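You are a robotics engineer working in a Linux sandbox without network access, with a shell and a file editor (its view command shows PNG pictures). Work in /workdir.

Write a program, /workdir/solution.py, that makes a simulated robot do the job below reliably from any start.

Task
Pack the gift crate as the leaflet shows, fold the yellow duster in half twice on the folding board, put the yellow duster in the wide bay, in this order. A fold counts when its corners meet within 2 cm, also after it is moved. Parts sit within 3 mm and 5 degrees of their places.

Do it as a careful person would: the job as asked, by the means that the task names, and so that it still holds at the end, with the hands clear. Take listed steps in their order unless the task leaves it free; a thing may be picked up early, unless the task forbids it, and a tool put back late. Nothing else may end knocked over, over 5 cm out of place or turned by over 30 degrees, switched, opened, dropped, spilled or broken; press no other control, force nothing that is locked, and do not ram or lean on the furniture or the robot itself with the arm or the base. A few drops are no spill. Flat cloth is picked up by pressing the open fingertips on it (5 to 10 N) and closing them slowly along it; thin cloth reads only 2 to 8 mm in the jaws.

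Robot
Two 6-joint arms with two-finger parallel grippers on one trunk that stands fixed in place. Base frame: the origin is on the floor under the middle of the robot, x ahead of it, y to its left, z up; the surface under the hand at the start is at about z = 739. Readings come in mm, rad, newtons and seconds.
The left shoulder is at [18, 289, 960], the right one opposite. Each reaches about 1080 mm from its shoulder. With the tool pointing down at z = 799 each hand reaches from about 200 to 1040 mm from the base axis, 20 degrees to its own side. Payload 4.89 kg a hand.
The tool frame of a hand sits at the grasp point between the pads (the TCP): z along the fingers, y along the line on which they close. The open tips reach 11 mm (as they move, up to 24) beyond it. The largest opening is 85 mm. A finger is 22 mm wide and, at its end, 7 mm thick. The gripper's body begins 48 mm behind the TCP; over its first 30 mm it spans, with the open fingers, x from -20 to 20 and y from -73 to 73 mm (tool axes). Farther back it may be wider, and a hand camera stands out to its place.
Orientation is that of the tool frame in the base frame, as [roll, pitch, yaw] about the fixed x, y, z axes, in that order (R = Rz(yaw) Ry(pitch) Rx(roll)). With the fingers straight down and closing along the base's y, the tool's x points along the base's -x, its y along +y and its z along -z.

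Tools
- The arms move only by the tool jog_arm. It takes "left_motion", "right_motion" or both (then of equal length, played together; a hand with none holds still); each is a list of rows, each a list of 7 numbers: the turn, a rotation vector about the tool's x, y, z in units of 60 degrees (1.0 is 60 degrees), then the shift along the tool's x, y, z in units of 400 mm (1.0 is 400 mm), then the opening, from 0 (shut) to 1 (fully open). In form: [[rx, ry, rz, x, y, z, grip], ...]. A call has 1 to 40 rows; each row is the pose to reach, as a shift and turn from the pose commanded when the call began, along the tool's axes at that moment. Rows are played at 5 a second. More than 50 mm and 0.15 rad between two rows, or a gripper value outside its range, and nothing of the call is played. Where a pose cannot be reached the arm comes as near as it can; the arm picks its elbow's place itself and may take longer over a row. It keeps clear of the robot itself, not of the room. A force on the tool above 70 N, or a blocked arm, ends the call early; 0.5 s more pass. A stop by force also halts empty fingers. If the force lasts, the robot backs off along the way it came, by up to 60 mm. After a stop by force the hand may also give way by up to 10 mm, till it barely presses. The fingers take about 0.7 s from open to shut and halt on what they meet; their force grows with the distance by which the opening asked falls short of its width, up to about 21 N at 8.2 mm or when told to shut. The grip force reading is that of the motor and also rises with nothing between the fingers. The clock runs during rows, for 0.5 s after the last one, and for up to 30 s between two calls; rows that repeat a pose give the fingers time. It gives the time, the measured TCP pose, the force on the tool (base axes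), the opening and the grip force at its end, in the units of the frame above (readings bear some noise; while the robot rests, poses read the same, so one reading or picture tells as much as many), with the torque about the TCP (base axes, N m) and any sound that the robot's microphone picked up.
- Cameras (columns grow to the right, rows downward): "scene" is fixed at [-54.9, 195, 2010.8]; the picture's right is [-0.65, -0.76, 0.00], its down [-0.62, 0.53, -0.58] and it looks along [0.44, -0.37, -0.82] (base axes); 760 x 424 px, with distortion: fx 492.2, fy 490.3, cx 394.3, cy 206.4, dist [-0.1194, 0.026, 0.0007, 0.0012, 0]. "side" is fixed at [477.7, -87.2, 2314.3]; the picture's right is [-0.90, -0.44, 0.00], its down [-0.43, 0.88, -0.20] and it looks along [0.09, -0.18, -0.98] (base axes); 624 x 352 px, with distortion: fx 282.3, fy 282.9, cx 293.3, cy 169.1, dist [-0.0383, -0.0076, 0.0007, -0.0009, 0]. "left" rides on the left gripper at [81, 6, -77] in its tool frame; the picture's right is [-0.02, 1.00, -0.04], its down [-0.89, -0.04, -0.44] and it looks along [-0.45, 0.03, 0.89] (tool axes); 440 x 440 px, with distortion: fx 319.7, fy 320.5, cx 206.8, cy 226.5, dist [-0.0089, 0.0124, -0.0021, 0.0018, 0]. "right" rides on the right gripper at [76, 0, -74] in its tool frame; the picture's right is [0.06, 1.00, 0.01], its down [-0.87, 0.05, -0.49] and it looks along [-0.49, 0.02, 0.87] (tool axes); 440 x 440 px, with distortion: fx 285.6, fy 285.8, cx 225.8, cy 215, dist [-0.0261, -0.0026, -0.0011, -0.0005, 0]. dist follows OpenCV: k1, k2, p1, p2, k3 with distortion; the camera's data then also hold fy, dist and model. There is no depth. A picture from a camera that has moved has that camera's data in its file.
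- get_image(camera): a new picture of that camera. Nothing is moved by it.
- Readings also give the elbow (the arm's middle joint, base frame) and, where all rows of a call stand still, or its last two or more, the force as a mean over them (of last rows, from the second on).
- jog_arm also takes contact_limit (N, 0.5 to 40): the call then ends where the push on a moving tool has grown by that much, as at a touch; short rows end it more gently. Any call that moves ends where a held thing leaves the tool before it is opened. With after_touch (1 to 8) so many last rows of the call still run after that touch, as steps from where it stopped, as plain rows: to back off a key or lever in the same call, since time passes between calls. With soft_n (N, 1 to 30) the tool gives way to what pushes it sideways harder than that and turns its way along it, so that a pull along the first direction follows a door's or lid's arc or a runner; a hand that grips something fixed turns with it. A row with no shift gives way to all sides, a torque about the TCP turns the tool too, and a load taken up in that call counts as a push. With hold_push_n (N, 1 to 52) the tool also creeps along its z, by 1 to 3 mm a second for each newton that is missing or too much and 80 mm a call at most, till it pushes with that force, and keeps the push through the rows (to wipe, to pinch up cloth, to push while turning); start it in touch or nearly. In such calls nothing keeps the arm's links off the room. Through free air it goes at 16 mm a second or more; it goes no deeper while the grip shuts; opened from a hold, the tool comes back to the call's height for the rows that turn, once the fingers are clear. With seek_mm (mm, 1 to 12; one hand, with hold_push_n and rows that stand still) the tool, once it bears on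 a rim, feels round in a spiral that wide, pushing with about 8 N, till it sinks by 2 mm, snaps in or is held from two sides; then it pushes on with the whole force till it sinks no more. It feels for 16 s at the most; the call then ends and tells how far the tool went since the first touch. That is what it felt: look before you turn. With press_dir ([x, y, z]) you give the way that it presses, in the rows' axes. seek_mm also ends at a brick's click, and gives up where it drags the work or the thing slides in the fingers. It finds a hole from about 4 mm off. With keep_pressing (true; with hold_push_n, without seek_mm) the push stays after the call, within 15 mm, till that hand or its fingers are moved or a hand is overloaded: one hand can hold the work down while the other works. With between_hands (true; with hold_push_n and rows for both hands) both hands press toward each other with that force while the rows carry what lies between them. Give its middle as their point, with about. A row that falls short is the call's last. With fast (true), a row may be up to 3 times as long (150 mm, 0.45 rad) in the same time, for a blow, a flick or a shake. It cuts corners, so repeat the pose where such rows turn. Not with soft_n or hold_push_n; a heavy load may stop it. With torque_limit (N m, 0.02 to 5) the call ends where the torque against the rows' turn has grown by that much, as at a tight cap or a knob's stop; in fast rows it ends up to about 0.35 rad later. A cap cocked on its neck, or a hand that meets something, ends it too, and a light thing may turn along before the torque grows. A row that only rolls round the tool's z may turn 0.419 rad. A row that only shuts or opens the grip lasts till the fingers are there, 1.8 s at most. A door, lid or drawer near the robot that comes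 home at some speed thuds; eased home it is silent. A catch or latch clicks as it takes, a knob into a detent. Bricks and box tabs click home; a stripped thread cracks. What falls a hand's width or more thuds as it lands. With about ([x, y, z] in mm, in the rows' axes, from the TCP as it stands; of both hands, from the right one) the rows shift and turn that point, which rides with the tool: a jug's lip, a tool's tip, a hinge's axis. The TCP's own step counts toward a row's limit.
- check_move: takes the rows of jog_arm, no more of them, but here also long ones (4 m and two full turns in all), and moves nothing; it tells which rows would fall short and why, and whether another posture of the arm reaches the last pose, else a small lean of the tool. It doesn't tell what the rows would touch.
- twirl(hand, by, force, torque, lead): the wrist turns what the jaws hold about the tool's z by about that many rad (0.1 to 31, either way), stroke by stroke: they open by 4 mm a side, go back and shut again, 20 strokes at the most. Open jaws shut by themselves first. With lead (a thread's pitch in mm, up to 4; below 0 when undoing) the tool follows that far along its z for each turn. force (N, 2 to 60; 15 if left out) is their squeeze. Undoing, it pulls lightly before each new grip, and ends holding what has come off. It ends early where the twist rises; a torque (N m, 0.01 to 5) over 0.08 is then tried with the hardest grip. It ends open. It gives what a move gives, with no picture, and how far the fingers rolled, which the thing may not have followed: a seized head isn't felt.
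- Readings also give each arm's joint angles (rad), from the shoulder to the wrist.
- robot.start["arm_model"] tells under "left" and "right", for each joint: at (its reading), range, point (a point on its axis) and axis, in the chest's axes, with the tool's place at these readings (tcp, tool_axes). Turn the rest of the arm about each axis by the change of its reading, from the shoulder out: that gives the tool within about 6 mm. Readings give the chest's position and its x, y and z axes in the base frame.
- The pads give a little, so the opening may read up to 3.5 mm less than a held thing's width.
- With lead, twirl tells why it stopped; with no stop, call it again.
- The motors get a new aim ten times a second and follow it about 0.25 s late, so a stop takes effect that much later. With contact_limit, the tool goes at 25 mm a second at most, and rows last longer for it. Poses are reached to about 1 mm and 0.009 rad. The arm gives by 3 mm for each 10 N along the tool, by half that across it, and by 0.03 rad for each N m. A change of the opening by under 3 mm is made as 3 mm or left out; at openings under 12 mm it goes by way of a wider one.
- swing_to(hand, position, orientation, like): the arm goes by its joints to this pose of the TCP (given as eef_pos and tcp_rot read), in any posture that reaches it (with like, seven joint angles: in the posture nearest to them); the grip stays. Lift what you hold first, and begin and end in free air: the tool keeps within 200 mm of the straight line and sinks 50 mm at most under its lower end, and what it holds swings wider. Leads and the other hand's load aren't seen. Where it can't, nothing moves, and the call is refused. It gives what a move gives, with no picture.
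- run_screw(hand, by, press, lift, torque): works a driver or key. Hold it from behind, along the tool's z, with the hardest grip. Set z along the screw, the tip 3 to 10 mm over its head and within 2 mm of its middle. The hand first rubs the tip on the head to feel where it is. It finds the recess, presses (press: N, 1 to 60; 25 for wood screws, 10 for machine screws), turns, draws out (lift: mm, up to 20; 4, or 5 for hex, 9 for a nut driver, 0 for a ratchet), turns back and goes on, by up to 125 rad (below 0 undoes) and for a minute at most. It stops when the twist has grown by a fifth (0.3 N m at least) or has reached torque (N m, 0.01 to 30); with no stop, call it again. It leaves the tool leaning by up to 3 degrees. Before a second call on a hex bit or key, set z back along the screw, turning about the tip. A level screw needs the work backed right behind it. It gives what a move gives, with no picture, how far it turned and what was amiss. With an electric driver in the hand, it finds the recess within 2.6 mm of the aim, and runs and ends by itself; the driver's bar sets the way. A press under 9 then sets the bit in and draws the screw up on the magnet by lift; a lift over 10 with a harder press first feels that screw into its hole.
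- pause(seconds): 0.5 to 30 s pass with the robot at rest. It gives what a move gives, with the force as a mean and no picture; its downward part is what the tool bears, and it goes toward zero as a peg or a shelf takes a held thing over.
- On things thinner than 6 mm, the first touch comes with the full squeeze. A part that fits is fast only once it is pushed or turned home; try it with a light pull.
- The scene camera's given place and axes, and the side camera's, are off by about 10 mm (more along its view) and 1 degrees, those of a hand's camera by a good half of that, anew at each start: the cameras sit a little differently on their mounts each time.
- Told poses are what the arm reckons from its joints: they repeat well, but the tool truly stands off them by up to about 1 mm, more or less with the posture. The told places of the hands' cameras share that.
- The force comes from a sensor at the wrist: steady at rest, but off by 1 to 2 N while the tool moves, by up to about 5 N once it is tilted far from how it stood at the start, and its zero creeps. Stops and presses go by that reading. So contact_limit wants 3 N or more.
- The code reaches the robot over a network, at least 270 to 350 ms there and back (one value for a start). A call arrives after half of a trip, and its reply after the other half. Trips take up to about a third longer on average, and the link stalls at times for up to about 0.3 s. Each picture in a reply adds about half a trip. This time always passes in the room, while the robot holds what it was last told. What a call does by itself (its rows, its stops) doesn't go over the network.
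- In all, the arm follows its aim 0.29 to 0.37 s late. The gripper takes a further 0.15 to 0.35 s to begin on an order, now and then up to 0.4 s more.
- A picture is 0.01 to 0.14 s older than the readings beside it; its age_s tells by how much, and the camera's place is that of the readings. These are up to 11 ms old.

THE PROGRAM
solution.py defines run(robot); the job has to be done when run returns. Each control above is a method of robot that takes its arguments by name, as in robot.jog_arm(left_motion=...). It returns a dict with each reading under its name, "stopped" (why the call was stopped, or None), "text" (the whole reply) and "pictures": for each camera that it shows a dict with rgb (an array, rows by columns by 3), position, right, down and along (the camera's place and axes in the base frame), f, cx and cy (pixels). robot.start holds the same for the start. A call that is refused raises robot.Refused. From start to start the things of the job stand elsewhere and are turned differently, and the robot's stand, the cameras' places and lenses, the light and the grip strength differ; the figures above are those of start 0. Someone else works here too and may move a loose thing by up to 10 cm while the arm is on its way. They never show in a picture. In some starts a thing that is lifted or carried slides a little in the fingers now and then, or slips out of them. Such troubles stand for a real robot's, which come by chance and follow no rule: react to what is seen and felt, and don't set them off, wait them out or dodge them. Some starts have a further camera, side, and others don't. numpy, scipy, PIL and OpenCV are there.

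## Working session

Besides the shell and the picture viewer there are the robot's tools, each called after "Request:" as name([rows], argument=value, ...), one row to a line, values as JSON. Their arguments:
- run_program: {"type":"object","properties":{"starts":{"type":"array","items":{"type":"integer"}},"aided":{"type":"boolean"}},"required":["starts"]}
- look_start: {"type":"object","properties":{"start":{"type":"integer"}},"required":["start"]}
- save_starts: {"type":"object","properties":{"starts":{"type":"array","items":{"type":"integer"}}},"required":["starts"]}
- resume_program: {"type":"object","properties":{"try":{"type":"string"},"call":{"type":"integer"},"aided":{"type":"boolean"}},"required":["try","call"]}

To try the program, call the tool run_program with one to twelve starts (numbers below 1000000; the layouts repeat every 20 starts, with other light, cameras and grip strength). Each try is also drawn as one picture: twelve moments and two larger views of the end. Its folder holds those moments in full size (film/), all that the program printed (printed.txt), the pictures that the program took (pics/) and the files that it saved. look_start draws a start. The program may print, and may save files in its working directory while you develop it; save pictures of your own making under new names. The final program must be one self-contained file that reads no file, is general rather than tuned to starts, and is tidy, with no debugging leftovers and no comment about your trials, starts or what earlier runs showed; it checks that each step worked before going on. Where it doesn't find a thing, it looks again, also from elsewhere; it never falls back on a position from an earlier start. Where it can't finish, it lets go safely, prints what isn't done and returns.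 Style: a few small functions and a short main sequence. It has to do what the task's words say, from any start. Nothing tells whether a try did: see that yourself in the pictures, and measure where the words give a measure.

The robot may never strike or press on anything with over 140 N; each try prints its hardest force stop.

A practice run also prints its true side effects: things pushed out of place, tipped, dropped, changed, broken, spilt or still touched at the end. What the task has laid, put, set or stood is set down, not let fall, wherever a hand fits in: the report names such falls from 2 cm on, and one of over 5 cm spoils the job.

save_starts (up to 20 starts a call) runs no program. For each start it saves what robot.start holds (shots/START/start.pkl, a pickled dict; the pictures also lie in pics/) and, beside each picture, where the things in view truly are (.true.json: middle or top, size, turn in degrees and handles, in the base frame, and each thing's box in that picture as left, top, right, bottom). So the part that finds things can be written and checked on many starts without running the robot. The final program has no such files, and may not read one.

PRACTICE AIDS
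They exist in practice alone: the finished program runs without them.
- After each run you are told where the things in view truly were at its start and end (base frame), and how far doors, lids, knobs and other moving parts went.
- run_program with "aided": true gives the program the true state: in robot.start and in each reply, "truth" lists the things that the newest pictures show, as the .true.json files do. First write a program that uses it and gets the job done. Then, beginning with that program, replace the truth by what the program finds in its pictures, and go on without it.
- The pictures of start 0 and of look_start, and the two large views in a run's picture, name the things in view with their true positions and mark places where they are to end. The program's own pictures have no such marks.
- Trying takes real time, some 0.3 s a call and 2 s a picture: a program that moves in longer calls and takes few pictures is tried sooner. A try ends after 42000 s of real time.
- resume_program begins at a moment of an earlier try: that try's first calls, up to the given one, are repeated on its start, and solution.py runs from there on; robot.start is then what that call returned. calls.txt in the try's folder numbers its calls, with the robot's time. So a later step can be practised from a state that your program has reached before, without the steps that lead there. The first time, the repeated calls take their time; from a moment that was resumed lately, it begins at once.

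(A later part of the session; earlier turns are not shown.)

```bash
cd /workdir && cat src/d_things.py src/e_bench.py
```

```text
# ---------------------------------------------------------------- the crate and its parts

def merge(samples):
    """The mean of several pictures' values, each where it has a clear view."""
    total = sum(values * clear[..., None] for values, clear in samples)
    return total / np.maximum(sum(clear for _, clear in samples), 1)[..., None]


def shade(tone):
    """Brightness, red and blue."""
    return np.concatenate([tone[..., 1:2], chroma(tone)], -1)


def from_above(pictures, points):
    """Per point of a level grid: the way its edges run, as a vector of twice their angle, and its shade."""
    samples = []
    for picture in pictures:
        tone, clear = picture.sample(points)
        dx, dy = np.gradient(cv2.GaussianBlur(tone, (0, 0), 0.8), axis=(0, 1))
        xx, yy, xy = (dx * dx).sum(-1), (dy * dy).sum(-1), (dx * dy).sum(-1)
        run = np.stack([yy - xx, -2 * xy], -1) / (xx + yy + 0.004)[..., None]
        samples.append((np.concatenate([run, shade(tone - picture.owner.grey)], -1), clear))
    return np.float32(merge(samples))


def gather(image, cells, weights=1.0):
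    """Per cell of the image: the weighted mean of the cells at these offsets from it."""
    cells = np.round(cells).astype(int)
    reach = np.abs(cells).max(0)
    kernel = np.zeros(2 * reach + 1, np.float32)
    np.add.at(kernel, tuple((cells + reach).T), weights / len(cells))
    return cv2.filter2D(image, -1, kernel, borderType=cv2.BORDER_CONSTANT)


def ring(radius, z, count=24):
    return np.array([radius * heading(angle) + z * UP for angle in np.arange(count) * 2 * np.pi / count])


class Thing:
    """An upright thing. Its measures hold for scale 1, in a frame under the middle of its foot.

    Each kind gives rims (its level outlines), patches (points, their shade, and the leeway of that),
    blocks (the arguments of Boxes; so many of them are hollow) and edges(eye). A part also gives its height,
    the point to hold it by, its width there, and the turns in degrees at which it can be gripped and at which it fits.
    """
    pose, scale, patches, hollow = None, 1.0, (), 0

    def solids(self, pose=None):
        return [Box(pose or self.pose, *(self.scale * np.array(v) for v in block)) for block in self.blocks]

    def spot(self, pictures, area, half_size, yaws, scales=None, cell=1.0, taken=()):
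        """Look for the best match round the origin of the frame that it would stand on. Returns how good it is."""
        margin = 1.15 * np.linalg.norm(self.rims[0][..., :2], axis=-1).max() + 8
        grid = sheet(*(np.arange(-half - margin, half + margin, cell) for half in half_size))
        heights = {points[..., 2].max() for points in self.rims + [patch[0] for patch in self.patches]}
        layers = {z: from_above(pictures, area(grid + self.scale * z * UP)) for z in heights}
        free = (np.abs(grid[..., :2]) <= half_size).all(-1)
        for box in taken:
            free &= box.distance(area(grid + 20 * UP)) > 8
        best = -np.inf
        for yaw, scale in itertools.product(yaws, [self.scale] if scales is None else scales):
            to_cells = turn(UP * yaw * DEG)[:2].T * scale / cell
            score = np.where(free, 0.0, -9.0)
            for rim in self.rims:
                middles, angle = rim.mean(1) @ to_cells, 2 * bearing(((rim[:, 1] - rim[:, 0]) @ to_cells).T)
                for k, weights in enumerate((np.cos(angle), np.sin(angle))):
                    score = score + gather(layers[rim[0, 0, 2]][..., k], middles, weights) / len(self.rims)
            for points, colour, leeway in self.patches:
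                miss = (gather(layers[points[0, 2]][..., 2:], points @ to_cells) - colour) / leeway
                score = score - 0.05 * np.minimum((miss ** 2).sum(-1), 12)
            if score.max() > best:
                best, self.scale = score.max(), scale
                self.pose = area @ level(grid.reshape(-1, 3)[score.argmax()], yaw * DEG)
        return best

    def fit(self, pictures, others=(), lift=1e-4, growth=1e-6):
        """Refine the pose by the edges in the pictures. Returns the share of them that was found."""
        def edges(x, picture):
            return (self.pose @ level(x[:3], x[3]))((self.scale + x[4]) * shapes[picture])

        shapes = {picture: self.edges(self.pose.local(picture.pose.p) / self.scale) for picture in pictures}
        solids = self.solids()[self.hollow:] + [box for other in others for box in other.solids()]
        x, share = fit_edges(pictures, edges, [3, 3, lift, 0.05, growth], (6, 4, 3, 2), solids)
        self.pose, self.scale = self.pose @ level(x[:3], x[3]), self.scale + x[4]
        return share


class Crate(Thing):
    """Its x runs from the open front to the back wall."""
    name = "gift crate"
    LENGTH, WIDTH, WALL, RIM, FLOOR = 151.0, 87.9, 7.35, 46.5, 5.5
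    SIDE_GROOVES, BACK_GROOVES, GROOVE = (88.3, 30.7, -141.5), (27.8, -27.8), 3.25

    def __init__(self):
        x, y = self.LENGTH, self.WIDTH
        back, side = x - self.WALL, y - self.WALL
        self.outer = np.array([[-x, y, 0], [x, y, 0], [x, -y, 0], [-x, -y, 0]])
        self.inner = np.array([[-x, -side, 0], [back, -side, 0], [back, side, 0], [-x, side, 0]])
        self.outline = np.vstack([self.outer, self.inner]) + self.RIM * UP
        self.rims = [pieces(self.outline, 2, closed=True)]
        self.blocks = [([-x, side, 0], [x, y, self.RIM]), ([-x, -y, 0], [x, -side, self.RIM]),
                       ([back, -y, 0], [x, y, self.RIM]), ([-x, -y, 0], [x, y, self.FLOOR])]
        lips = [-self.GROOVE, self.GROOVE]
        self.lips = np.vstack([lattice(np.add.outer(self.SIDE_GROOVES, lips).flat, [-side, side], [0]),
                               lattice([back], np.add.outer(self.BACK_GROOVES, lips).flat, [0])])

    def edges(self, eye):
        sill = self.inner[[0, 3]] + self.FLOOR * UP * (eye[0] > -self.LENGTH)
        grooves = [pieces([lip + 10 * UP, lip + self.RIM * UP], 9) for lip in self.lips]
        return np.vstack([pieces(self.outline, closed=True), pieces(sill), *grooves])

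    def bulk(self):
        reach = self.scale * np.array([self.LENGTH + 7, self.WIDTH + 7, self.RIM + 4])
        return Box(self.pose, reach * [-1, -1, 0], reach)


class Slat(Thing):
    """A divider or the name board, standing on its edge along its x. Slots open downward."""
    height, width = 39.0, 5.25

    def __init__(self, name, length, colour, leeway, slots=()):
        self.name, self.slots = name, slots
        self.turns, self.grip_turns = (0,) if slots else (0, 180), (0, 180)
        self.hold = [31.5 if slots else 0, 0, 29]
        self.top = rectangle(length / 2, self.width / 2, self.height)
        outline = pieces(self.top, 1, closed=True)
        self.rims = [outline, outline, np.vstack([pieces(self.top[[0, 3]], 1), pieces(self.top[[1, 2]], 1)])]
        self.patches = [(lattice(np.arange(-length / 2, length / 2), [0], [self.height]), colour, leeway)]
        self.blocks = [(self.top[2] * [1, 1, 0], self.top[0])]

    def edges(self, eye):
        uprights = [pieces([corner, corner - 30 * UP], 6) for corner in self.top]
        return np.vstack([pieces(self.top, closed=True), *uprights])

    def slot_contrast(self, pictures, others):
        """How much more its face shows slots where they should be than where they would be if it were turned round."""
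        samples = []
        for picture in pictures:
            eye = unit(self.pose.local(picture.pose.p))[1]
            xs = np.add.outer(np.outer([1, -1], self.slots), [-5.5, 0, 5.5]).ravel()
            points = self.pose(self.scale * lattice(xs, [np.sign(eye) * 3], range(9, 18))).reshape(len(xs), -1, 3)
            tone, clear = picture.sample(points)
            for box in (box for other in others for box in other.solids()):
                clear &= ~box.hides(points, picture.pose.p)
            samples.append((tone - picture.owner.grey, clear & (abs(eye) > 0.3)))
        beside, at, beyond_it = np.moveaxis(shade(merge(samples)).mean(1).reshape(2, -1, 3, 3), 2, 0)
        depth = ((at - beside) * (at - beyond_it)).sum((1, 2))
        return depth[0] - depth[1]


class Round(Thing):
    """A bottle, spool or jar, as drums (radius, from, to) stacked from the top down."""
    turns = grip_turns = range(0, 360, 15)

    def __init__(self, name, drums, patches):
        self.name, self.drums, self.patches = name, drums, patches
        radius, _, self.height = drums[0]
        self.width, self.hold = 2 * radius, [0, 0, self.height - 7]
        self.rims = [pieces(ring(radius, self.height), 1, closed=True)]
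        self.blocks = [([-r, -r, low], [r, r, high], r) for r, low, high in drums]

    def edges(self, eye):
        lines = [pieces(ring(self.width / 2, self.height), closed=True)]
        for (radius, low, high), side in itertools.product(self.drums, (1, -1)):
            flank = radius * heading(bearing(eye) + side * np.arccos(radius / max(np.hypot(*eye[:2]), radius)))
            lines.append(pieces([flank + low * UP, flank + high * UP], 8))
        return np.vstack(lines)


class Pot(Thing):
    """A square pot that narrows toward its foot; its corners stand a little above its rim."""
    name = "seedling pot"
    turns = grip_turns = range(0, 360, 90)
    hollow = 1
    height, width, hold = 62.0, 43.5, [0, 0, 53]
    rims = [pieces(rectangle(half, half, 57.5), 1, closed=True) for half in (21.6, 18.2)]
    patches = [(ring(9, 57.5), [-0.72, 0.15, -0.15], [0.4, 0.08, 0.12])]
    blocks = [([-22, -22, 45], [22, 22, 62]), ([-17, -17, 0], [17, 17, 45])]

    def edges(self, eye):
        rim = [pieces([[half, -12, 57.5], [half, 12, 57.5]], 6) for half in (21.6, 18.2)]
        side = np.vstack(rim + [pieces([[17.5, 17.5, 5], [21.4, 21.4, 55]], 10)])
        return np.vstack([level([0, 0, 0], angle * DEG)(side) for angle in self.turns])


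def kit():
    """The parts in the leaflet's order, each with its place in the crate: x, y and turn in degrees."""
    long = ("long divider", 165, [0.22, 0.06, -0.08], [0.35, 0.07, 0.12])
    short = ("short divider", 123, [-0.24, 0.21, -0.2], [0.35, 0.09, 0.15], (-53.7, 3.8))
    bottle = [(11.05, 70, 86.8), (18.3, 0, 55)]
    feed = [(ring(6, 86.8), [0.65, 0, 0.05], [0.35, 0.08, 0.15]), (ring(16, 57), [-0.2, -0.3, -0.1], [0.6, 0.2, 0.2])]
    oil = [(ring(6, 86.8), [-0.43, 0, 0.08], [0.4, 0.08, 0.13]), (ring(16, 57), [-0.7, 0.25, -0.15], [0.4, 0.15, 0.2])]
    spool = [(ring(14, 62.6), [0.32, 0.17, -0.26], [0.35, 0.09, 0.16])]
    wax = [(ring(14, 60.7), [0.38, 0.19, -0.85], [0.35, 0.12, 0.3])]
    return {Slat(*long): (88.3, 0, 90), Slat(*long): (30.7, 0, 90),
            Slat(*short): (84.4, 27.8, 0), Slat(*short): (84.4, -27.8, 0),
            Round("twine spool", [(20.75, 0, 62.6)], spool): (117.3, 0, 0),
            Round("feed bottle", bottle, feed): (117.3, 55.5, 0),
            Round("oil bottle", bottle, oil): (117.3, -55.5, 0),
            Pot(): (59.5, 55.5, 0), Pot(): (59.5, -55.5, 0),
            Round("wax jar", [(21.65, 0, 60.7)], wax): (59.5, 0, 0),
            Slat("name board", 165, [-0.6, 0.72, 0], [0.35, 0.2, 0.3]): (-141.5, 0, 90)}


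# ---------------------------------------------------------------- getting about

CRATE_AREA, RACK_AREA = [30, -285, 25], [104, -509, 35]  # where to look, in table axes
GOODS_AREA, LEAFLET_AREA = [-90, -530, 35], [300, -440, 95]


class Bench:
    """The two arms, and what is known about the table and the things on it."""

    def __init__(self, robot):
        self.robot = robot
        self.arms = self.left, self.right = Arm(robot, "left"), Arm(robot, "right")
        self.table = self.crate = None
        self.parts, self.packed = kit(), []

    def other(self, arm):
        return self.right if arm is self.left else self.left

    def others(self, part):
        return [thing for thing in (self.crate, *self.parts) if thing is not part and thing.pose]

    def ahead(self, arm, point):
        """The direction from the arm's shoulder to a point, in degrees from the table's x."""
        return (bearing(point - arm.base) - self.table.yaw) / DEG

    def furniture(self):
        """The shelf beside the table, the wall behind it and the room that the leaflet may take."""
        return [Box(self.table, [65, -1500, -700], [600, -688, 1200]),
                Box(self.table, [490, -1500, -700], [900, 1500, 1200]),
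                Box(self.table @ Pose([215, -285, 0], turn([0, 0.62, 0])), [0, -260, 0], [200, 260, 345])]

    def room(self, arm, pose):
        """How far the arm stays from the furniture."""
        spheres, hand = arm.spheres(pose), pose(hand_points(60))
        return min(min(box.distance(spheres).min() - 45, box.distance(hand).min() + 15) for box in self.furniture())

    def aloft(self, pose, height):
        """The pose, raised if need be till all of the hand is this high over the table."""
        return pose + UP * max(0, self.table.p[2] + height - pose(hand_points(0))[:, 2].min())

    def route(self, arm, start, goal, height):
        """Stops on a way over the things on the table that keeps off the furniture, or None."""
        up, over = (within_reach(arm, self.aloft(pose, height)) for pose in (start, goal))
        front = self.table([-130, -330, height + 70])
        for detour in ([], [Pose(front, up.R)], [Pose(front, over.R)], [Pose(front, up.R), Pose(front, over.R)]):
            stops = [start, up, *detour, over, goal]
            poses = [pose for a, b in zip(stops, stops[1:]) for pose in arm.line(a, b, arm.steps(a, b, BRISK))]
            least = min(20, self.room(arm, start) - 2)
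            if all(arm.reaches(pose, slack=1) and self.room(arm, pose) > least for pose in poses):
                return poses
        return None

    def travel(self, arm, goal, opening=None, height=115, step=BRISK):
        """Go to a pose in free air; the other arm makes way. Returns why the arm stopped early, or None."""
        poses = self.route(arm, arm.pose, goal, height)
        if poses is None:
            raise Failed(f"the {arm.name} arm has no free way")
        if self.crowded(arm, poses):
            self.park(self.other(arm))
        return arm.move(*poses, opening=opening, step=step + 0.01 * (step > SLOW))

    def crowded(self, arm, poses):
        other = self.other(arm)
        theirs = np.vstack([other.spheres(other.pose), other.pose.p])
        ours = np.vstack([np.vstack([arm.spheres(pose), pose.p]) for pose in poses])
        return np.linalg.norm(ours[:, None] - theirs, axis=-1).min() < 200 and not self.parked(other)

    def parked(self, arm):
        return np.linalg.norm(arm.pose.p - arm.rest.p) < 20

    def park(self, arm):
        if not self.parked(arm):
            arm.move(*(self.route(arm, arm.pose, arm.rest, 130) or [self.aloft(arm.pose, 130)]), step=BRISK + 0.01)

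    def view(self, arm, target, distance, yaw, slant, height=105):
        """A picture of a place given in table axes, from near the direction asked for, or None."""
        for more in (0, 8, 16, 24):
            pose = arm.viewpoint(self.table(target), distance, self.table.yaw + yaw * DEG, (slant + more) * DEG)
            pose = self.aloft(pose, height)
            if arm.reaches(pose) and self.room(arm, pose) > 35 and self.route(arm, arm.pose, pose, height):
                self.travel(arm, pose, None, height)
                return arm.look()
        return None

    def views(self, arm, target, directions):
        pictures = [self.view(arm, target, *direction) for direction in directions]
        return [picture for picture in pictures if picture]


def find_table(bench):
    """Place the table by its folding board, seen from above; look further round if it isn't under the left hand."""
    arm, rough_z = bench.left, 740
    pictures = [arm.picture]
    places = [[550, 300, rough_z], [550, 500, rough_z], [650, 150, rough_z], [450, 350, rough_z]]
    for place in places:
        table, clearness = spot_board(pictures, rough_z)
        poses = [arm.viewpoint(table.p if clearness > 0.3 else place, 420, 0, slant * DEG) for slant in (0, 10, 20, 30)]
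        pose = next(filter(arm.reaches, poses), poses[-1])
        if bench.crowded(arm, [pose]):
            bench.right.move(bench.right.pose + [350 - bench.right.pose.p[0], 0, 0])
        arm.move(pose, step=BRISK)
        pictures.append(arm.look())
        table, clearness = spot_board(pictures[-1:], rough_z)
        if clearness > 0.55:
            bench.table = fit_board(pictures, table)
            return pictures
    raise Failed("the folding board is not to be seen")


def circle_crate(bench, arm):
    """Pictures of the crate's part of the table from all round."""
    ahead = bench.ahead(arm, bench.table(CRATE_AREA))
    return bench.views(arm, CRATE_AREA, [(330, ahead - 100, 10), (300, ahead - 60, 38), (400, ahead - 20, 5),
                                         (330, ahead + 20, 40), (280, ahead + 60, 30), (330, ahead + 100, 10),
                                         (380, 0, 0)])
```

```bash
cd /workdir && cat src/f_pack.py; cat debug.py; cat ex11.py
```

```text
# ---------------------------------------------------------------- finding the parts

CLEAR_MATCH = 0.33
RACK_FLOOR = 5.0


def find_crate(bench, pictures):
    crate = Crate()
    area, yaws, scales = bench.table @ level([-10, -285, 0]), np.arange(-24, 25, 1.5), np.arange(0.9, 1.15, 0.02)
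    crate.spot(pictures[::2], area, (120, 110), yaws, scales, cell=2)
    scales = crate.scale + np.arange(-0.02, 0.021, 0.008)
    if crate.spot(pictures[1::2], crate.pose, (8, 8), np.arange(-1.5, 2, 0.5), scales) < CLEAR_MATCH:
        raise Failed("the crate is not to be seen")
    crate.fit(pictures, lift=3, growth=0.02)
    return crate


def spot_part(bench, part, pictures):
    """Look for a part in pictures of the rack or the table. Tells whether it is there."""
    others = bench.others(part)
    taken = [bench.crate.bulk()] + [box for other in others for box in other.solids()]
    ground = bench.table + UP * (bench.crate.pose.p[2] - bench.table.p[2])
    if isinstance(part, Slat):
        area, half_size, yaws = level([*RACK_AREA[:2], RACK_FLOOR * part.scale]), (105, 50), range(82, 99)
    else:
        area, half_size, yaws = level([45, -515, 0]), (245, 165), range(0, 90, 4) if isinstance(part, Pot) else [0]
    score = part.spot(pictures, ground @ area, half_size, yaws, taken=taken)
    note("spot", part.name, round(score, 2))
    if score < CLEAR_MATCH:
        part.pose = None
        return False
    part.fit(pictures, others)
    return True


def take_stock(bench):
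    """Look all round, set the cameras right and find the crate and its parts."""
    pictures, around, rack = find_table(bench), {}, []
    bench.park(bench.right)
    for arm in bench.arms:
        around[arm] = circle_crate(bench, arm)
        pictures += around[arm] + bench.views(arm, LEAFLET_AREA, [(260, -arm.side * 20, 45)])
        rack += bench.views(arm, RACK_AREA, [(260, 0, 35), (260, -arm.side * 45, 20), (300, 0, 5)])
    goods = view_goods(bench, 0)
    calibrate(bench.arms, pictures + rack + goods)
    bench.table = fit_board(pictures[:9], bench.table)
    for arm in bench.arms:
        arm.grey = table_grey(around[arm], bench.table)
    bench.crate = find_crate(bench, around[bench.left] + around[bench.right])
    for part in bench.parts:
        part.scale = bench.crate.scale
        spot_part(bench, part, rack if isinstance(part, Slat) else goods)
    for part in bench.parts:
        if part.pose and isinstance(part, Slat) and part.slots:
            face_right_way(bench, part, rack)


def view_goods(bench, turned):
    near = [(350, turned + yaw, slant) for yaw, slant in ((0, 0), (60, 20), (-60, 20), (0, 25))]
    far = [(350, turned - 30, 35), (350, turned, 45)]
    return bench.views(bench.right, GOODS_AREA, near) + bench.views(bench.right, [130, -610, 35], far)


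def face_right_way(bench, slat, pictures):
    """Tell by its slots which way round a divider stands."""
    for direction in ((240, 0, 38), (220, 15, 30), (220, -15, 45), None):
        contrast = slat.slot_contrast(pictures, bench.others(slat)) if pictures else 0
        note("slots", round(contrast, 2))
        if abs(contrast) > 0.05:
            slat.pose = slat.pose @ level([0, 0, 0], np.pi * (contrast < 0))
            return
        pictures = direction and bench.views(bench.right, bench.table.local(slat.pose(15 * UP)), [direction])
    raise Failed(f"the slots of the {slat.name} are not to be seen")


def search(bench, part):
    """Find a part that is not where it was last seen."""
    for turned in (0, 25, -25):
        if isinstance(part, Slat):
            pictures = bench.views(bench.right, RACK_AREA, [(280, turned, 35), (280, turned + 45, 20), (320, 0, 5)])
        else:
            pictures = view_goods(bench, turned)
        if spot_part(bench, part, pictures):
            if isinstance(part, Slat) and part.slots:
                face_right_way(bench, part, pictures)
            return
    raise Failed(f"the {part.name} is not to be found")


def confirm(bench, part, pictures):
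    """Refine a part's pose in close pictures. Tells whether it is still there."""
    before = part.pose
    score = part.spot(pictures, part.pose, (10, 10), [0] if isinstance(part, Round) else range(-6, 7))
    share = part.fit(pictures, bench.others(part), lift=0.3 if len(pictures) > 1 else 1e-4)
    note("confirm", "%.2f %.2f" % (score, share), before.local(part.pose.p).round(1), err(part))
    if score < CLEAR_MATCH:
        part.pose = None
    return part.pose is not None


def track_crate(bench, arm, picture):
    """Follow the crate and what is in it; if it has been moved, look for it from above."""
    crate, before = bench.crate, bench.crate.pose
    share = crate.fit([picture], bench.others(crate), lift=0.3)
    note("crate", "%.2f" % share, before.local(crate.pose.p).round(1), err(crate))
    if share < 0.5 or np.linalg.norm(crate.pose.p - before.p) > 4:
        ahead = bench.ahead(arm, before.p)
        pictures = bench.views(arm, bench.table.local(before.p), [(400, ahead + yaw, 10) for yaw in (-40, 40, 0)])
        if crate.spot(pictures, before, (120, 120), np.arange(-30, 31, 1.5), cell=2) < CLEAR_MATCH:
            raise Failed("the crate is not to be seen")
        crate.spot(pictures, crate.pose, (4, 4), np.arange(-1.5, 2, 0.5))
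        crate.fit(pictures)
        note("REFOUND crate", err(crate))
    for part in bench.packed:
        part.pose = crate.pose @ before.inverse() @ part.pose


def close_view(bench, arm, part, yaw, slant):
    """Pictures, one or none, of the top of a part from near by."""
    return bench.views(arm, bench.table.local(part.pose(part.scale * part.height * UP)), [(220, yaw, slant)])


# ---------------------------------------------------------------- packing

def clearance(pose, opening, obstacles):
    """How far the hand stays from the obstacles on its way straight down to the pose."""
    points = pose(hand_points(opening)) + np.arange(0, 61, 12)[:, None, None] * UP
    return min(box.distance(points).min() for box in obstacles)


def grip_on(part, pitch):
    """The tool's pose in the frame of a part that it holds."""
    pose = tool(part.scale * np.array(part.hold), 0, pitch * DEG)
    return pose @ Pose([0, 0, 8 - tip_reach(part.scale * part.width)])


def best_stance(bench, arm, part, frames, pitch, opening):
    """Of several frames of the part, the one in which this grip is easiest, and how easy."""
    obstacles = [box for other in bench.others(part) for box in other.solids()]
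    stances = [(-np.inf, None)]
    for frame in frames:
        pose = frame @ grip_on(part, pitch)
        over = bench.aloft(pose, carrying_height(part))
        if arm.reaches(pose) and arm.reaches(over):
            room, gap = min(bench.room(arm, pose), bench.room(arm, over)), clearance(pose, opening, obstacles)
            if room > 22 and gap > 0:
                _, stretch, roll = arm.posture(pose)
                strain = abs(roll) + max(stretch - 760, 0) / 20
                stances.append((2 * min(gap, 5) + min(room, 60) / 10 - strain, frame))
    return max(stances, key=lambda stance: stance[0])


def carrying_height(part):
    return part.scale * (95 + part.hold[2]) + 5


def openings(part):
    """The jaws' opening to take a part and to let go of it."""
    width = part.scale * part.width
    return width + 16, max(width + 5, 15)


def plan_transfer(bench, part, goal, arms=None):
    """The arm and its poses to take the part and to set it at the goal, or None."""
    best = (-np.inf, None)
    for arm, pitch in itertools.product(arms or bench.arms, range(-40, 41, 10)):
        for grip_turns in [part.grip_turns] if len(part.turns) > 1 else zip(part.grip_turns):
            frames = ([pose @ level([0, 0, 0], angle * DEG) for angle in grip_turns] for pose in (part.pose, goal))
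            (ease, start), (more, end) = (best_stance(bench, arm, part, choice, pitch, opening)
                                          for choice, opening in zip(frames, openings(part)))
            ease += more - (pitch / 14) ** 2 - 2 * bench.parked(arm)
            if ease > best[0]:
                best = ease, (arm, start @ grip_on(part, pitch), end @ grip_on(part, pitch))
    return best[1]


def seat_of(bench, part):
    x, y, angle = bench.parts[part]
    return bench.crate.pose @ level(bench.crate.scale * np.array([x, y, Crate.FLOOR]), angle * DEG)


def pick_up(bench, part, arm, grip):
    """Look at the part and take it with the grip that is given in its frame. Tells whether the jaws hold it."""
    start = part.pose @ grip
    pictures = close_view(bench, arm, part, (bearing(-start.R[:, 0]) - bench.table.yaw) / DEG, 0)
    bench.travel(arm, bench.aloft(start, 105), FULL_OPENING, 105)
    if not confirm(bench, part, [arm.look()]) or not confirm(bench, part, pictures + [arm.picture]):
        return False
    arm.move(arm.pose, opening=openings(part)[0])
    stopped = arm.move(part.pose @ grip, step=5, contact_limit=7)
    if not stopped:
        arm.move(arm.pose, opening=0)
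    note("grip", stopped, arm.width, inhand(part, arm, grip))
    if stopped or abs(arm.width + 0.5 - part.scale * part.width) > 3:
        withdraw(bench, arm, openings(part)[0])
        return False
    arm.move(arm.pose + 20 * UP, step=8)
    return True


def withdraw(bench, arm, opening):
    arm.move(arm.pose, opening=opening)
    arm.move(arm.pose, arm.pose + 25 * UP, step=12)
    arm.move(bench.aloft(arm.pose, 105))
    arm.move(arm.pose, opening=FULL_OPENING)


def lower(part, arm, pose):
    """Lower the part till it bears; a board sways to find its grooves. Returns how far above the pose that was."""
    if isinstance(part, Slat):
        heights = part.scale * (Crate.RIM - Crate.FLOOR) + np.linspace(2, -5, 19)
        sway = np.sin(np.arange(19) * np.pi / 3) * np.linspace(0.8, 1.8, 19)
        stopped = arm.play([pose @ Pose([0, y, 0]) + z * UP for y, z in zip(sway, heights)], contact_limit=12)
    else:
        stopped = arm.move(pose + 8 * UP, step=5, contact_limit=6)
    if not stopped:
        arm.move(pose + -3 * UP, step=3, contact_limit=8 if isinstance(part, Slat) else 5)
    return arm.pose.p[2] - pose.p[2]


def bring_over(bench, part, arm, grip, seated):
    """Carry the part to just over its place; seated is the tool's pose there. Tells whether it is still held."""
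    high = carrying_height(part)
    for low in (False, True):
        end = bench.crate.pose @ seated
        goal = end + part.scale * (Crate.RIM - Crate.FLOOR + 9) * UP if low else bench.aloft(end, high)
        stopped = bench.travel(arm, goal, None, high, SLOW)
        part.pose = arm.pose @ grip.inverse()
        arm.look()
        note("held", arm.width, inhand(part, arm, grip))
        if stopped or arm.width < 2:
            return False
        track_crate(bench, arm, arm.picture)
    return True


def is_seated(bench, part, arm):
    """Check a part against its place: goods from above, and boards at a slant, which shows their height too."""
    slanted = isinstance(part, Slat)
    yaw = (bench.crate.pose.yaw - bench.table.yaw) / DEG - 45 * arm.side
    pictures = close_view(bench, arm, part, yaw, 45 * slanted) or [arm.look()]
    track_crate(bench, arm, pictures[0])
    if not confirm(bench, part, pictures):
        return False
    off = seat_of(bench, part).inverse() @ part.pose
    askew = 0 if isinstance(part, Round) else abs(wrap(off.yaw, np.pi / 2)) / DEG
    note("SET", part.name, off.p[:2].round(1), round(askew, 1), seat_err(part))
    if slanted:
        return abs(off.p[1]) + 1.3 * askew < 2.5
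    return np.hypot(*off.p[:2]) < 2.2 and askew < 3.5


def transfer(bench, part):
    """Take the part from where it was last seen and set it in its place. Tells whether it sits there."""
    plan = plan_transfer(bench, part, seat_of(bench, part))
    if plan is None:
        raise Failed(f"no hand gets at the {part.name}")
    arm, start, end = plan
    grip, seated = part.pose.inverse() @ start, bench.crate.pose.inverse() @ end
    note("PLAN", part.name, arm.name, round(np.arcsin(-start.R[2, 0]) / DEG))
    if not pick_up(bench, part, arm, grip):
        return False
    if not bring_over(bench, part, arm, grip, seated):
        note("LOST")
        part.pose = None
        withdraw(bench, arm, FULL_OPENING)
        return False
    above = lower(part, arm, bench.crate.pose @ seated)
    note("down", round(above, 1), inhand(part, arm, grip))
    part.pose = bench.crate.pose @ seated @ grip.inverse()
    withdraw(bench, arm, openings(part)[1])
    return is_seated(bench, part, arm)


def pack(bench, part):
    for _ in range(4):
        if part.pose is None:
            search(bench, part)
        if transfer(bench, part):
            bench.packed.append(part)
            return
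    raise Failed(f"the {part.name} does not go in")

# ---- development hooks
import json as _json, sys as _sys
np.set_printoptions(precision=2,suppress=True,linewidth=200)
LOG={'looks':[],'notes':[]}; STATE={}
def note(*a):
    b=STATE.get('bench'); t=max(x.reply['t'] for x in b.arms) if b else 0
    open('notes.txt','a').write(f'{t:.0f} '+' '.join(str(x) for x in a).replace('array','').replace('np.float64','')+'\n')
def _look(self):
    r=self.robot.get_image(camera=self.name); f=_sys._getframe(1); names=[]
    while f and len(names)<6: names.append(f.f_code.co_name); f=f.f_back
    b=STATE.get('bench')
    LOG['looks'].append({'arm':self.name,'width':self.width,'by':names,'tag':STATE.get('tag'),'truth':r.get('truth'),'t':self.reply['t'],
        'err':[self.mount_error.p.tolist(),self.mount_error.R.tolist()],'grey':list(map(float,self.grey)),'mount':[self.mount.p.tolist(),self.mount.R.tolist()],
        'table':[*b.table.p,b.table.yaw] if b and b.table else None})
    _json.dump(LOG,open('log.json','w'))
    self.picture=Picture(r['pictures'][self.name],self); return self.picture
Arm.look=_look
_init=Bench.__init__
def _i(self,robot): _init(self,robot); STATE['bench']=self
Bench.__init__=_i
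_play=play
def play(paths,opening=None,**o):
    s=_play(paths,opening,**o)
    for a,p in paths.items():
        e=a.pose.p-p[-1].p
        if (s and 'changed by' not in s) or (not s and np.linalg.norm(e)>7 and 'hold_push_n' not in o): note('!!',a.name,s,e,_sys._getframe(2).f_code.co_name,_sys._getframe(3).f_code.co_name)
    t=next(iter(paths)).reply['text']
    for l in t.split('\n'):
        if 'sound' in l or 'heard' in l or (s=='the arm fell short' and not l.startswith(('left_','right_','chest','t:','stops'))): note('>>',l[:260])
    return s
def true(name):
    for l in LOG['looks'][::-1]:
        T=[t for t in l['truth'] or [] if name in t['name']]
        if T: return T
def quick(robot):
    import pickle
    d=robot.get_image(camera='left')['pictures']['left']; q=pickle.load(open('/workdir/cal/quick.pkl','rb'))[round(d['f'],1),round(d['cx'],1)]
    class Rb:
        start=pickle.load(open(f'/workdir/shots/{q["s"]}/start.pkl','rb'))
        def __getattr__(s,n): return getattr(robot,n)
    b=Bench(Rb()); r=robot.pause(seconds=.5); b.table=level(q['table'][:3],q['table'][3]); STATE['s']=q['s']; STATE['T']=q['T']
    for a in b.arms: a.read(r); a.opening=min(a.width,85); a.mount_error=Pose(*q['err'][a.name]); a.grey=q['grey'][a.name]
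    c=[t for t in q['T'] if 'crate' in t['name']][0]; s=c['size'][0]/176; F=level([*c['centre'][:2],b.table.p[2]],(c['yaw']+90)*DEG)
    class C:
        bulk=lambda _:Box(F,[-158*s,-95*s,0],[158*s,95*s,50*s]); bay=lambda _:F@Pose([-56*s,0,5.5*s])
    b.crate=C(); return b
def corners():
    b=STATE['bench']; T=[t for t in max((a.reply for a in b.arms),key=lambda r:r['t']).get('truth') or [] if 'duster' in t['name']] or true('duster')
    return b.table.local(T[0]['own_corners'])
def snap(*arms):
    for a in arms: a.look()
    note('snap',corners().round().astype(int).tolist(),[a.width for a in arms])
def gaps():
    c=corners(); return [int(np.linalg.norm(c[i]-c[j])) for i,j in((0,1),(2,3),(1,2),(3,0),(0,2),(1,3))],c.round().astype(int).tolist()
def legs(t,arms):
    b=STATE['bench']; c=corners(); out=[]
    for a in arms:
        p=b.table.local(a.pose([0,0,24])); d=np.linalg.norm(c-p,axis=1); i=sorted(np.argsort(d)[:4//len(arms)]); out+=[a.name[0],{int(k):int(round(d[k])) for k in i},a.width,'F',int(a.force[2])]
    note(t,*out,*([c.round().astype(int).tolist()] if 'hang' in t else []))
_see=see_duster
def see_duster(b):
    c=_see(b); note('  see',true('duster')[0]['lies_open'],c.size.round(),round(c.fill,2),round(c.yaw)); return c
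def _truth():
    b=STATE['bench']; r=max((a.reply for a in b.arms),key=lambda r:r['t']); l=LOG['looks'][-1]
    return (l['truth'] if l['t']>=r['t'] else r.get('truth')) or []
def _near(part,p):
    T=[t for t in _truth() if {'long divider':'long pale','short divider':'short dark'}.get(part.name,part.name) in t['name']]
    return min(T,key=lambda t:np.linalg.norm(t['centre']-p)) if T else None
def _off(part,F):
    h=(part.RIM if isinstance(part,Crate) else part.height)*part.scale/2; t=_near(part,F([0,0,h]))
    if not t: return 'unseen'
    return '(%.1f %.1f %.1f y%.0f t%d)'%(*(F.local(t['centre'])-[0,0,h]),wrap(t['yaw']-F.yaw/DEG,90)*(not isinstance(part,Round)),t['tilt'])
def err(part): return _off(part,part.pose)
def inhand(part,arm,grip): return _off(part,arm.pose@grip.inverse())
def seat_err(part):
    b=STATE['bench']; t=_near(b.crate,b.crate.pose.p)
    return _off(part,seat_of(b,part)+np.r_[t['centre'][:2]-b.crate.pose.p[:2],0]) if t else 'no crate'
def guarded(f):
    def run(robot):
        try: f(robot)
        except Exception:
            import traceback; note("CRASH",[(f.name,f.lineno) for f in traceback.extract_tb(_sys.exc_info()[2])][1:],repr(_sys.exc_info()[1]))
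    return run

@guarded
def run(robot):
    b=Bench(robot); take_stock(b); note('SWAY',1,b.crate.scale,err(b.crate))
    for part in b.parts: pack(b,part)
    note('PACKED')
```

```bash
cd /workdir && cat src/g_clothsee.py src/h_cloth.py; cat ex10.py; cat psum.py; cat t_plan.py
```

```text
# ---------------------------------------------------------------- seeing the duster

FIRM_HALF = BOARD_HALF - 13  # a fingertip chatters on the board's very edge
FAR_LEFT, NEAR_LEFT, NEAR_RIGHT, FAR_RIGHT = range(4)
OUTWARD = np.array([heading(angle * DEG)[:2] for angle in (55, 130, 238, -22)])


class Cloth:
    """The duster's outline from above, in table axes, with its four outermost tips and the tightest box round it."""

    def __init__(self, picture, table, hidden=()):
        points = sheet(np.arange(-260, 260), np.arange(-260, 300), BOARD_TOP + 3)
        tone, clear = picture.sample(table(points))
        red, blue = np.moveaxis(chroma(cv2.GaussianBlur(tone, (0, 0), 1) - picture.owner.grey), -1, 0)
        yellow = clear & (red > 0.02) & (blue < -0.25)
        for box in hidden:
            yellow &= ~box.hides(table(points), picture.pose.p)
        labels, count = ndimage.label(ndimage.binary_opening(yellow, iterations=2))
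        on_board = np.abs(points[..., :2]).max(-1) < BOARD_HALF
        sizes = ndimage.sum(on_board, labels, np.arange(1, count + 1))
        if not count or sizes.max() < 3000:
            raise Failed("the duster is not to be seen on the folding board")
        self.mask = ndimage.binary_fill_holes(labels == 1 + sizes.argmax())
        self.points, self.depth = points[..., :2], ndimage.distance_transform_edt(self.mask)
        self.area = self.mask.sum()
        trace = max(cv2.findContours(np.uint8(self.mask), cv2.RETR_EXTERNAL, cv2.CHAIN_APPROX_NONE)[0], key=len)
        self.outline = ndimage.gaussian_filter1d(self.points[trace[:, 0, 1], trace[:, 0, 0]], 2, axis=0, mode="wrap")
        jut = self.outline - (np.roll(self.outline, 20, 0) + np.roll(self.outline, -20, 0)) / 2
        self.corners = self.outline[((self.outline + 1.5 * jut) @ OUTWARD.T).argmax(0)]
        middle, size, angle = cv2.minAreaRect(np.float32(self.outline))
        self.middle, self.yaw = np.array(middle), 10 + wrap(angle - 10, 90)
        self.size = np.roll(size, round((angle - self.yaw) / 90))
        self.fill = self.area / self.size.prod()

    def foothold(self, target, yaw=0, bite=0, margin=9):
        """The place nearest to the target where both fingertips stand well on the cloth and on the board."""
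        firm = (self.depth >= margin) & (np.abs(self.points).max(-1) < FIRM_HALF)
        finger = np.round(heading((yaw + 90) * DEG)[:2] * bite / 2).astype(int)
        places = self.points[firm & np.roll(firm, finger, (0, 1)) & np.roll(firm, -finger, (0, 1))]
        return places[np.linalg.norm(places - target, axis=1).argmin()]

    def midline(self, shift, inset):
        """The far and the near end of the line that halves the cloth, moved to the left by shift."""
        line = level([*self.middle, 0], self.yaw * DEG)(lattice(np.arange(-135, 135), [shift], [0]))[:, :2]
        depth = ndimage.map_coordinates(self.depth, (line - self.points[0, 0]).T, order=1)
        return line[(depth >= inset) & (np.abs(line).max(1) < FIRM_HALF - 4)][[-1, 0]]


# ---------------------------------------------------------------- spreading and folding the duster

SPREAD = level([-6, -5, 0], 9 * DEG)(rectangle(127, 127, 0))[:, :2]  # where its corners go, in table axes
BITE = 44.0
PINCH_PITCH = 25  # an upright hand chatters when it presses close to its own shoulder


def see_duster(bench):
    bench.park(bench.right)
    return Cloth(bench.view(bench.left, [0, 0, 0], 400, 0, 0), bench.table, [bench.crate.bulk()])


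def fingertips(bench, arm, place, height, yaw, roll=0.0, pitch=PINCH_PITCH):
    """The pose with the shut fingertips this high over a place on the board; angles in degrees, in table axes."""
    pitch = -arm.side * pitch
    pose = bench.table @ tool([*place, BOARD_TOP + height], yaw * DEG, pitch * DEG)
    pose = Pose(pose.p, turn(bench.table.R @ heading(yaw * DEG) * roll * DEG) @ pose.R)
    return pose + -pose.R @ [np.clip(pitch / 2, -8, 8), 0, tip_reach(0)]


def press(grips, push):
    """Set the fingertips down and load them to about this many newtons."""
    move({arm: [pose + 8 * UP] * 3 for arm, pose in grips.items()}, step=20)
    free = {arm: arm.force[2] for arm in grips}
    goals = {arm: pose + UP * (tip_reach(arm.opening) - tip_reach(0) + 1 - 0.25 * push) for arm, pose in grips.items()}
    for _ in range(6):
        move({arm: [pose] * 3 for arm, pose in goals.items()}, step=5)
        lack = {arm: push - (arm.force[2] - free[arm]) for arm in grips}
        if max(map(abs, lack.values())) < 1.5 + 0.12 * push:
            break
        goals = {arm: arm.pose + -UP * np.clip(0.33 * lack[arm], -4, 5) for arm in grips}


def slide_fingers(arms, opening):
    """Open or shut the fingers slowly, with their tips staying at one height."""
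    start = next(iter(arms)).opening
    widths = np.linspace(start, opening, 1 + int(np.ceil(abs(opening - start) / 8)))[1:]
    play({arm: [arm.pose @ Pose([0, 0, tip_reach(start) - tip_reach(w)]) for w in widths] for arm in arms}, widths)


def pinch(grips, push):
    """Press the open fingertips on the cloth and shut them along it. Tells whether each hand got some."""
    press(grips, push)
    legs("pressed", grips)
    slide_fingers(grips, 0)
    legs("shut", grips)
    move({arm: [arm.pose + UP * (10 + 0.33 * push)] for arm in grips}, step=8)
    return all(arm.width > 0.4 for arm in grips)


def let_go(arms, opening):
    move({arm: [arm.pose] for arm in arms}, opening)
    move({arm: [arm.pose @ Pose([0, 0, -20])] for arm in arms}, step=10)
    move({arm: [arm.pose, arm.pose @ Pose([0, 0, -50])] for arm in arms}, opening + 25, step=15)


def within_reach(arm, pose, axis=None):
    """The pose, leant about its fingertips toward the arm's shoulder as far as is needed to get there."""
    tip = pose([0, 0, tip_reach(0)])
    axis = unit(np.cross(tip - arm.base, UP)) if axis is None else axis
    for angle in np.arange(0, 56) * DEG:
        lean = turn(axis * angle)
        leant = Pose(tip + lean @ (pose.p - tip), lean @ pose.R)
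        if arm.reaches(leant):
            return leant
    raise Failed(f"the duster lies out of the {arm.name} hand's reach")


def approach(bench, arm, pose, opening):
    way = bench.route(arm, arm.pose, pose, 115 if bench.parked(arm) else 30)
    if way is None or arm.move(*way, opening=opening, step=BRISK + 0.01):
        raise Failed(f"the {arm.name} hand does not get to the duster")


def take(bench, places, yaw, push, bite=BITE, pitch=PINCH_PITCH):
    """Pinch the duster with one hand or both."""
    grips = {arm: fingertips(bench, arm, place, 0, yaw, 0, pitch) for arm, place in places.items()}
    grips = {arm: within_reach(arm, pose + 40 * UP, -pose.R[:, 1]) + -40 * UP for arm, pose in grips.items()}
    for arm, pose in grips.items():
        approach(bench, arm, pose + 40 * UP, bite)
    held = pinch(grips, push)
    note("take", push, [(*p.round().astype(int).tolist(), a.width) for a, p in places.items()])
    return held


def carry(bench, offsets, *stages, step=20, **options):
    """Move the hands as one through stages of place, height, yaw and more; offsets are theirs from that place."""
    def pose(arm, place, height, yaw, *more):
        place = place + turn(UP * yaw * DEG)[:2, :2] @ offsets[arm]
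        return within_reach(arm, fingertips(bench, arm, place, height, yaw, *more))

    return move({arm: [pose(arm, *stage) for stage in stages] for arm in offsets}, step=step, **options)


def drag(bench, cloth, tip, goal):
    """Put a fingertip on a tip of the cloth and slide that to the goal."""
    arm, place = bench.left, cloth.foothold(tip)
    end = np.clip(goal - np.linalg.norm(place - tip) * unit(goal - SPREAD.mean(0)), -FIRM_HALF, FIRM_HALF)
    approach(bench, arm, fingertips(bench, arm, place + 22 * unit(cloth.middle - tip), 38, 0), 0)
    press({arm: fingertips(bench, arm, place, 0, 0)}, 6)
    arm.move(arm.pose + bench.table.R @ [*(end - place), 0], step=12)
    note("drag", place, end.round(), arm.force)
    arm.move(arm.pose + 40 * UP, step=20)


def is_flat(cloth):
    return cloth.size.min() > max(0.95 * cloth.size.max(), 235) and cloth.fill > 0.84


def spread(bench):
    cloth = see_duster(bench)
    for _ in range(3):
        for which in (FAR_LEFT, FAR_RIGHT, NEAR_LEFT, NEAR_RIGHT):
            if np.linalg.norm(cloth.corners[which] - SPREAD[which]) > 10:
                drag(bench, cloth, cloth.corners[which], SPREAD[which])
                cloth = see_duster(bench)
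        if is_flat(cloth):
            return cloth
    raise Failed("the duster does not come to lie flat")


def first_fold(bench, cloth, push, roll):
    far, near = cloth.midline(0, 13)
    middle, half = (far + near) / 2, np.linalg.norm(far - near) / 2
    if take(bench, {bench.left: far, bench.right: near}, cloth.yaw, push):
        hands = {arm: [arm.side * half, 0] for arm in bench.arms}
        carry(bench, hands, (middle, 150, cloth.yaw), ([30, 0], 150, 90, -roll, 0), ([30, 0], 150, 90, -roll, 0))
        legs("hang1", hands)
        carry(bench, hands, ([25, 0], 118, 90, -roll, 0), ([-25, 0], 88, 90, -roll, 0), ([-80, 0], 42, 90, -roll, 0), ([-125, 0], 10, 90, -roll, 0), step=12)
        note("laid1", *gaps())
    let_go(bench.arms, 24)


def second_fold(bench, cloth, push, bite, roll):
    middle, hands = cloth.midline(0, 10).mean(0), {bench.left: [0, 0]}
    if take(bench, {bench.left: middle + [8, 0]}, cloth.yaw, push, bite):
        carry(bench, hands, (middle, 150, cloth.yaw), ([-65, 90], 150, 0, roll), ([-65, 90], 150, 0, roll))
        legs("hang2", hands)
        carry(bench, hands, ([-65, 80], 112, 0, roll), ([-65, 10], 78, 0, roll), ([-65, -50], 38, 0, roll), ([-65, -90], 12, 0, roll), step=12)
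        note("laid2", *gaps())
    let_go(hands, 28)

def run(robot):
    b=quick(robot); L,R=b.arms; s=STATE['s']
    c=spread(b); note('FLAT',*gaps())
    first_fold(b,c,22,22); c=see_duster(b); note('FOLD1',*gaps())
    second_fold(b,c,28,(56,76)[s%2],25); c=see_duster(b); note('FOLD2',*gaps())
# compact summary of packing runs: per part  ARMpitch|max in-hand error|down|true seat error ; plus all unusual lines
import sys,re,glob,numpy as np
num=lambda s:[float(x) for x in re.findall(r'-?\d+\.?\d*',s[s.rindex('('):])] if '(' in s else [0]*5
for d in sorted(glob.glob(f'runs/{sys.argv[1]}*')):
    out=[]; odd=[]; cs=[]; ps=[]; name=''
    for l in open(d+'/notes.txt'):
        w=l.split()
        if len(w)<2 or not w[0].isdigit(): odd.append(l.strip()[:110]); continue
        k=w[1]
        if k=='PACKED': out.append('t='+w[0]); break
        if k=='PLAN': name=w[2]; out.append(' '+w[2][:2]+w[-2][0].upper())
        elif k in('grip','held','down'):
            e=num(l)
            if np.linalg.norm(e[:3])>3 or e[4]>2 or (k=='down' and abs(float(w[2]))>2.5) or (k=='grip' and w[2]!='None'): odd.append(name+': '+l.strip()[:110])
        elif k=='SET': e=num(l); out.append('%.1f'%np.linalg.norm(e[:3])+('/y%d'%e[3] if abs(e[3])>2 else '')+('/t%d'%e[4] if e[4]>1 else ''))
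        elif k=='crate': cs.append(float(w[2]))
        elif k=='confirm':
            ps.append(float(w[2]))
            if float(w[2])<.42 or np.linalg.norm(num(l)[:2])>2.3: odd.append(name+': '+l.strip())
        elif k=='spot':
            ps.append(float(w[-1]))
            if out: odd.append(l.strip())
        elif k not in('slots','SWAY'): odd.append(l.strip()[:330 if k=="CRASH" else 120])
    print(d[5:],''.join(out),'| min crate %.2f part %.2f'%(min(cs+[1]),min(ps+[1])))
    for o in odd[:int(sys.argv[2]) if len(sys.argv)>2 else 14]: print('     ',o)
from dev import *
from tools import truth
exec(use('a_','b_','c_','d_','e_','f_','g_','h_'))
KEY={'long divider':'long pale','short divider':'short dark'}
def world(s):
    class Rb: start=pickle.load(open(f'shots/{s}/start.pkl','rb'))
    b=Bench(Rb); T=survey(s,globals())[2] if s in surveys() else truth(s); t=get(T,'folding')[0]; b.table=level(np.add(t['top'],[0,0,-5]),(t['yaw']+90)*DEG)
    for a in b.arms: a.pose=a.rest
    t=get(T,'crate')[0]; c=b.crate=Crate(); c.scale=t['size'][1]/302; c.pose=level([*t['centre'][:2],b.table.p[2]],(t['yaw']+90)*DEG); T=list(T)
    for p in b.parts:
        p.scale=c.scale; t=get(T,KEY.get(p.name,p.name))
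        if t: t=t[0]; T.remove(t); p.pose=level([*t['centre'][:2],t['foot_top_z'][0]],t['yaw']*DEG)
    return b
if __name__=='__main__':
  for s in map(int,sys.argv[1:]):
    b=world(s); out=[]; t0=time.time()
    for p in b.parts:
        if p.pose is None: out.append('?'); p.pose=seat_of(b,p); continue
        r=plan_transfer(b,p,seat_of(b,p))
        if r:
            arm,a,e=r; ob=[x for o in b.others(p) for x in o.solids()]; h=carrying_height(p)
            ok=b.route(arm,a,e,h) and b.route(arm,arm.pose,a,115); arm.pose=b.aloft(e,115); b.other(arm).pose=b.other(arm).rest
            out.append('%s%+d(%d,%d)%s'%(arm.name[0].upper(),round(np.arcsin(-a.R[2,0])/DEG),min(9,clearance(a,openings(p)[0],ob)),min(9,clearance(e,openings(p)[1],ob)),'' if ok else 'NOROUTE'))
        else: out.append('NONE-'+p.name[:4])
        p.pose=seat_of(b,p)
    print(s,*out,'%.0fs'%(time.time()-t0))
```

View /workdir/start0/pics/000_scene.png

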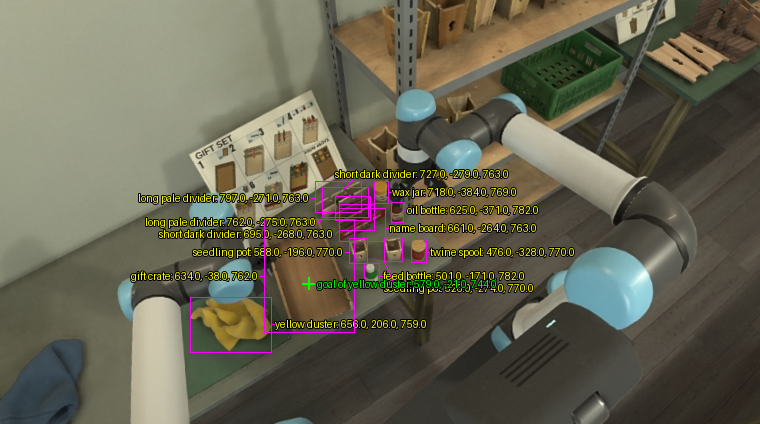

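```bash
cd /workdir && cat > /tmp/q.py <<'E'
import glob,re,numpy as np
np.set_printoptions(precision=1,suppress=True,linewidth=200)
num=lambda s:np.array([float(x) for x in re.findall(r'-?\d+\.?\d*',s[s.rindex('('):])][:3])
R=[]
for d in sorted(glob.glob('runs/030*')):
    cr=[];prev=None;arm=None
    for l in open(d+'/notes.txt'):
        w=l.split()
        if len(w)<2 or '(' not in l and w[1]!='PLAN': continue
        if w[1]=='PLAN': prev=cr[-1] if cr else prev; cr=[]; same=arm==w[-2]; arm=w[-2]; name=w[2]
        if w[1]=='crate': cr.append(num(l))
        if w[1]=='SET' and len(cr)==3 and name in('twine','feed','oil','seedling','wax'):
            e=num(l); R.append([e[:2],(e+cr[1]-prev)[:2],(e+cr[1]-cr[0])[:2],(e+cr[1]-(cr[0]+prev)/2)[:2],(e+cr[1]-cr[2])[:2],[same,0]])
R=np.array(R); R=R[np.abs(R[:,0]).max(1)<6]
for k,n in enumerate(['low','prev vertical','high','mean high/prev','own vertical']):
    for m in(R[:,5,0]==1,R[:,5,0]==0): print(n,m.sum(),R[m,k].mean(0),R[m,k].std(0),np.sort(np.linalg.norm(R[m,k],axis=1))[-4:])
E
python3 /tmp/q.py
```

```text
low 40 [0.6 0. ] [1.3 0.8] [2.1 3.7 3.9 4.1]
low 0 [nan nan] [nan nan] []
prev vertical 40 [-0.  0.] [1.2 0.9] [2.1 2.2 4.2 4.8]
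prev vertical 0 [nan nan] [nan nan] []
high 40 [ 0.5 -0. ] [1.4 0.8] [2.1 3.7 4.4 4.8]
high 0 [nan nan] [nan nan] []
mean high/prev 40 [0.2 0. ] [1.3 0.8] [1.8 3.  4.3 4.8]
mean high/prev 0 [nan nan] [nan nan] []
own vertical 40 [-0.1  0.1] [1.2 0.9] [2.1 2.2 4.  5.2]
own vertical 0 [nan nan] [nan nan] []/tmp/q.py:16: RuntimeWarning: Mean of empty slice.
  for m in(R[:,5,0]==1,R[:,5,0]==0): print(n,m.sum(),R[m,k].mean(0),R[m,k].std(0),np.sort(np.linalg.norm(R[m,k],axis=1))[-4:])
numpy/_core/_methods.py:136: RuntimeWarning: invalid value encountered in divide
  ret = um.true_divide(
numpy/_core/_methods.py:222: RuntimeWarning: Degrees of freedom <= 0 for slice
  ret = _var(a, axis=axis, dtype=dtype, out=out, ddof=ddof,
numpy/_core/_methods.py:180: RuntimeWarning: invalid value encountered in divide
  arrmean = um.true_divide(arrmean, div, out=arrmean,
numpy/_core/_methods.py:211: RuntimeWarning: invalid value encountered in divide
  ret = um.true_divide(
```

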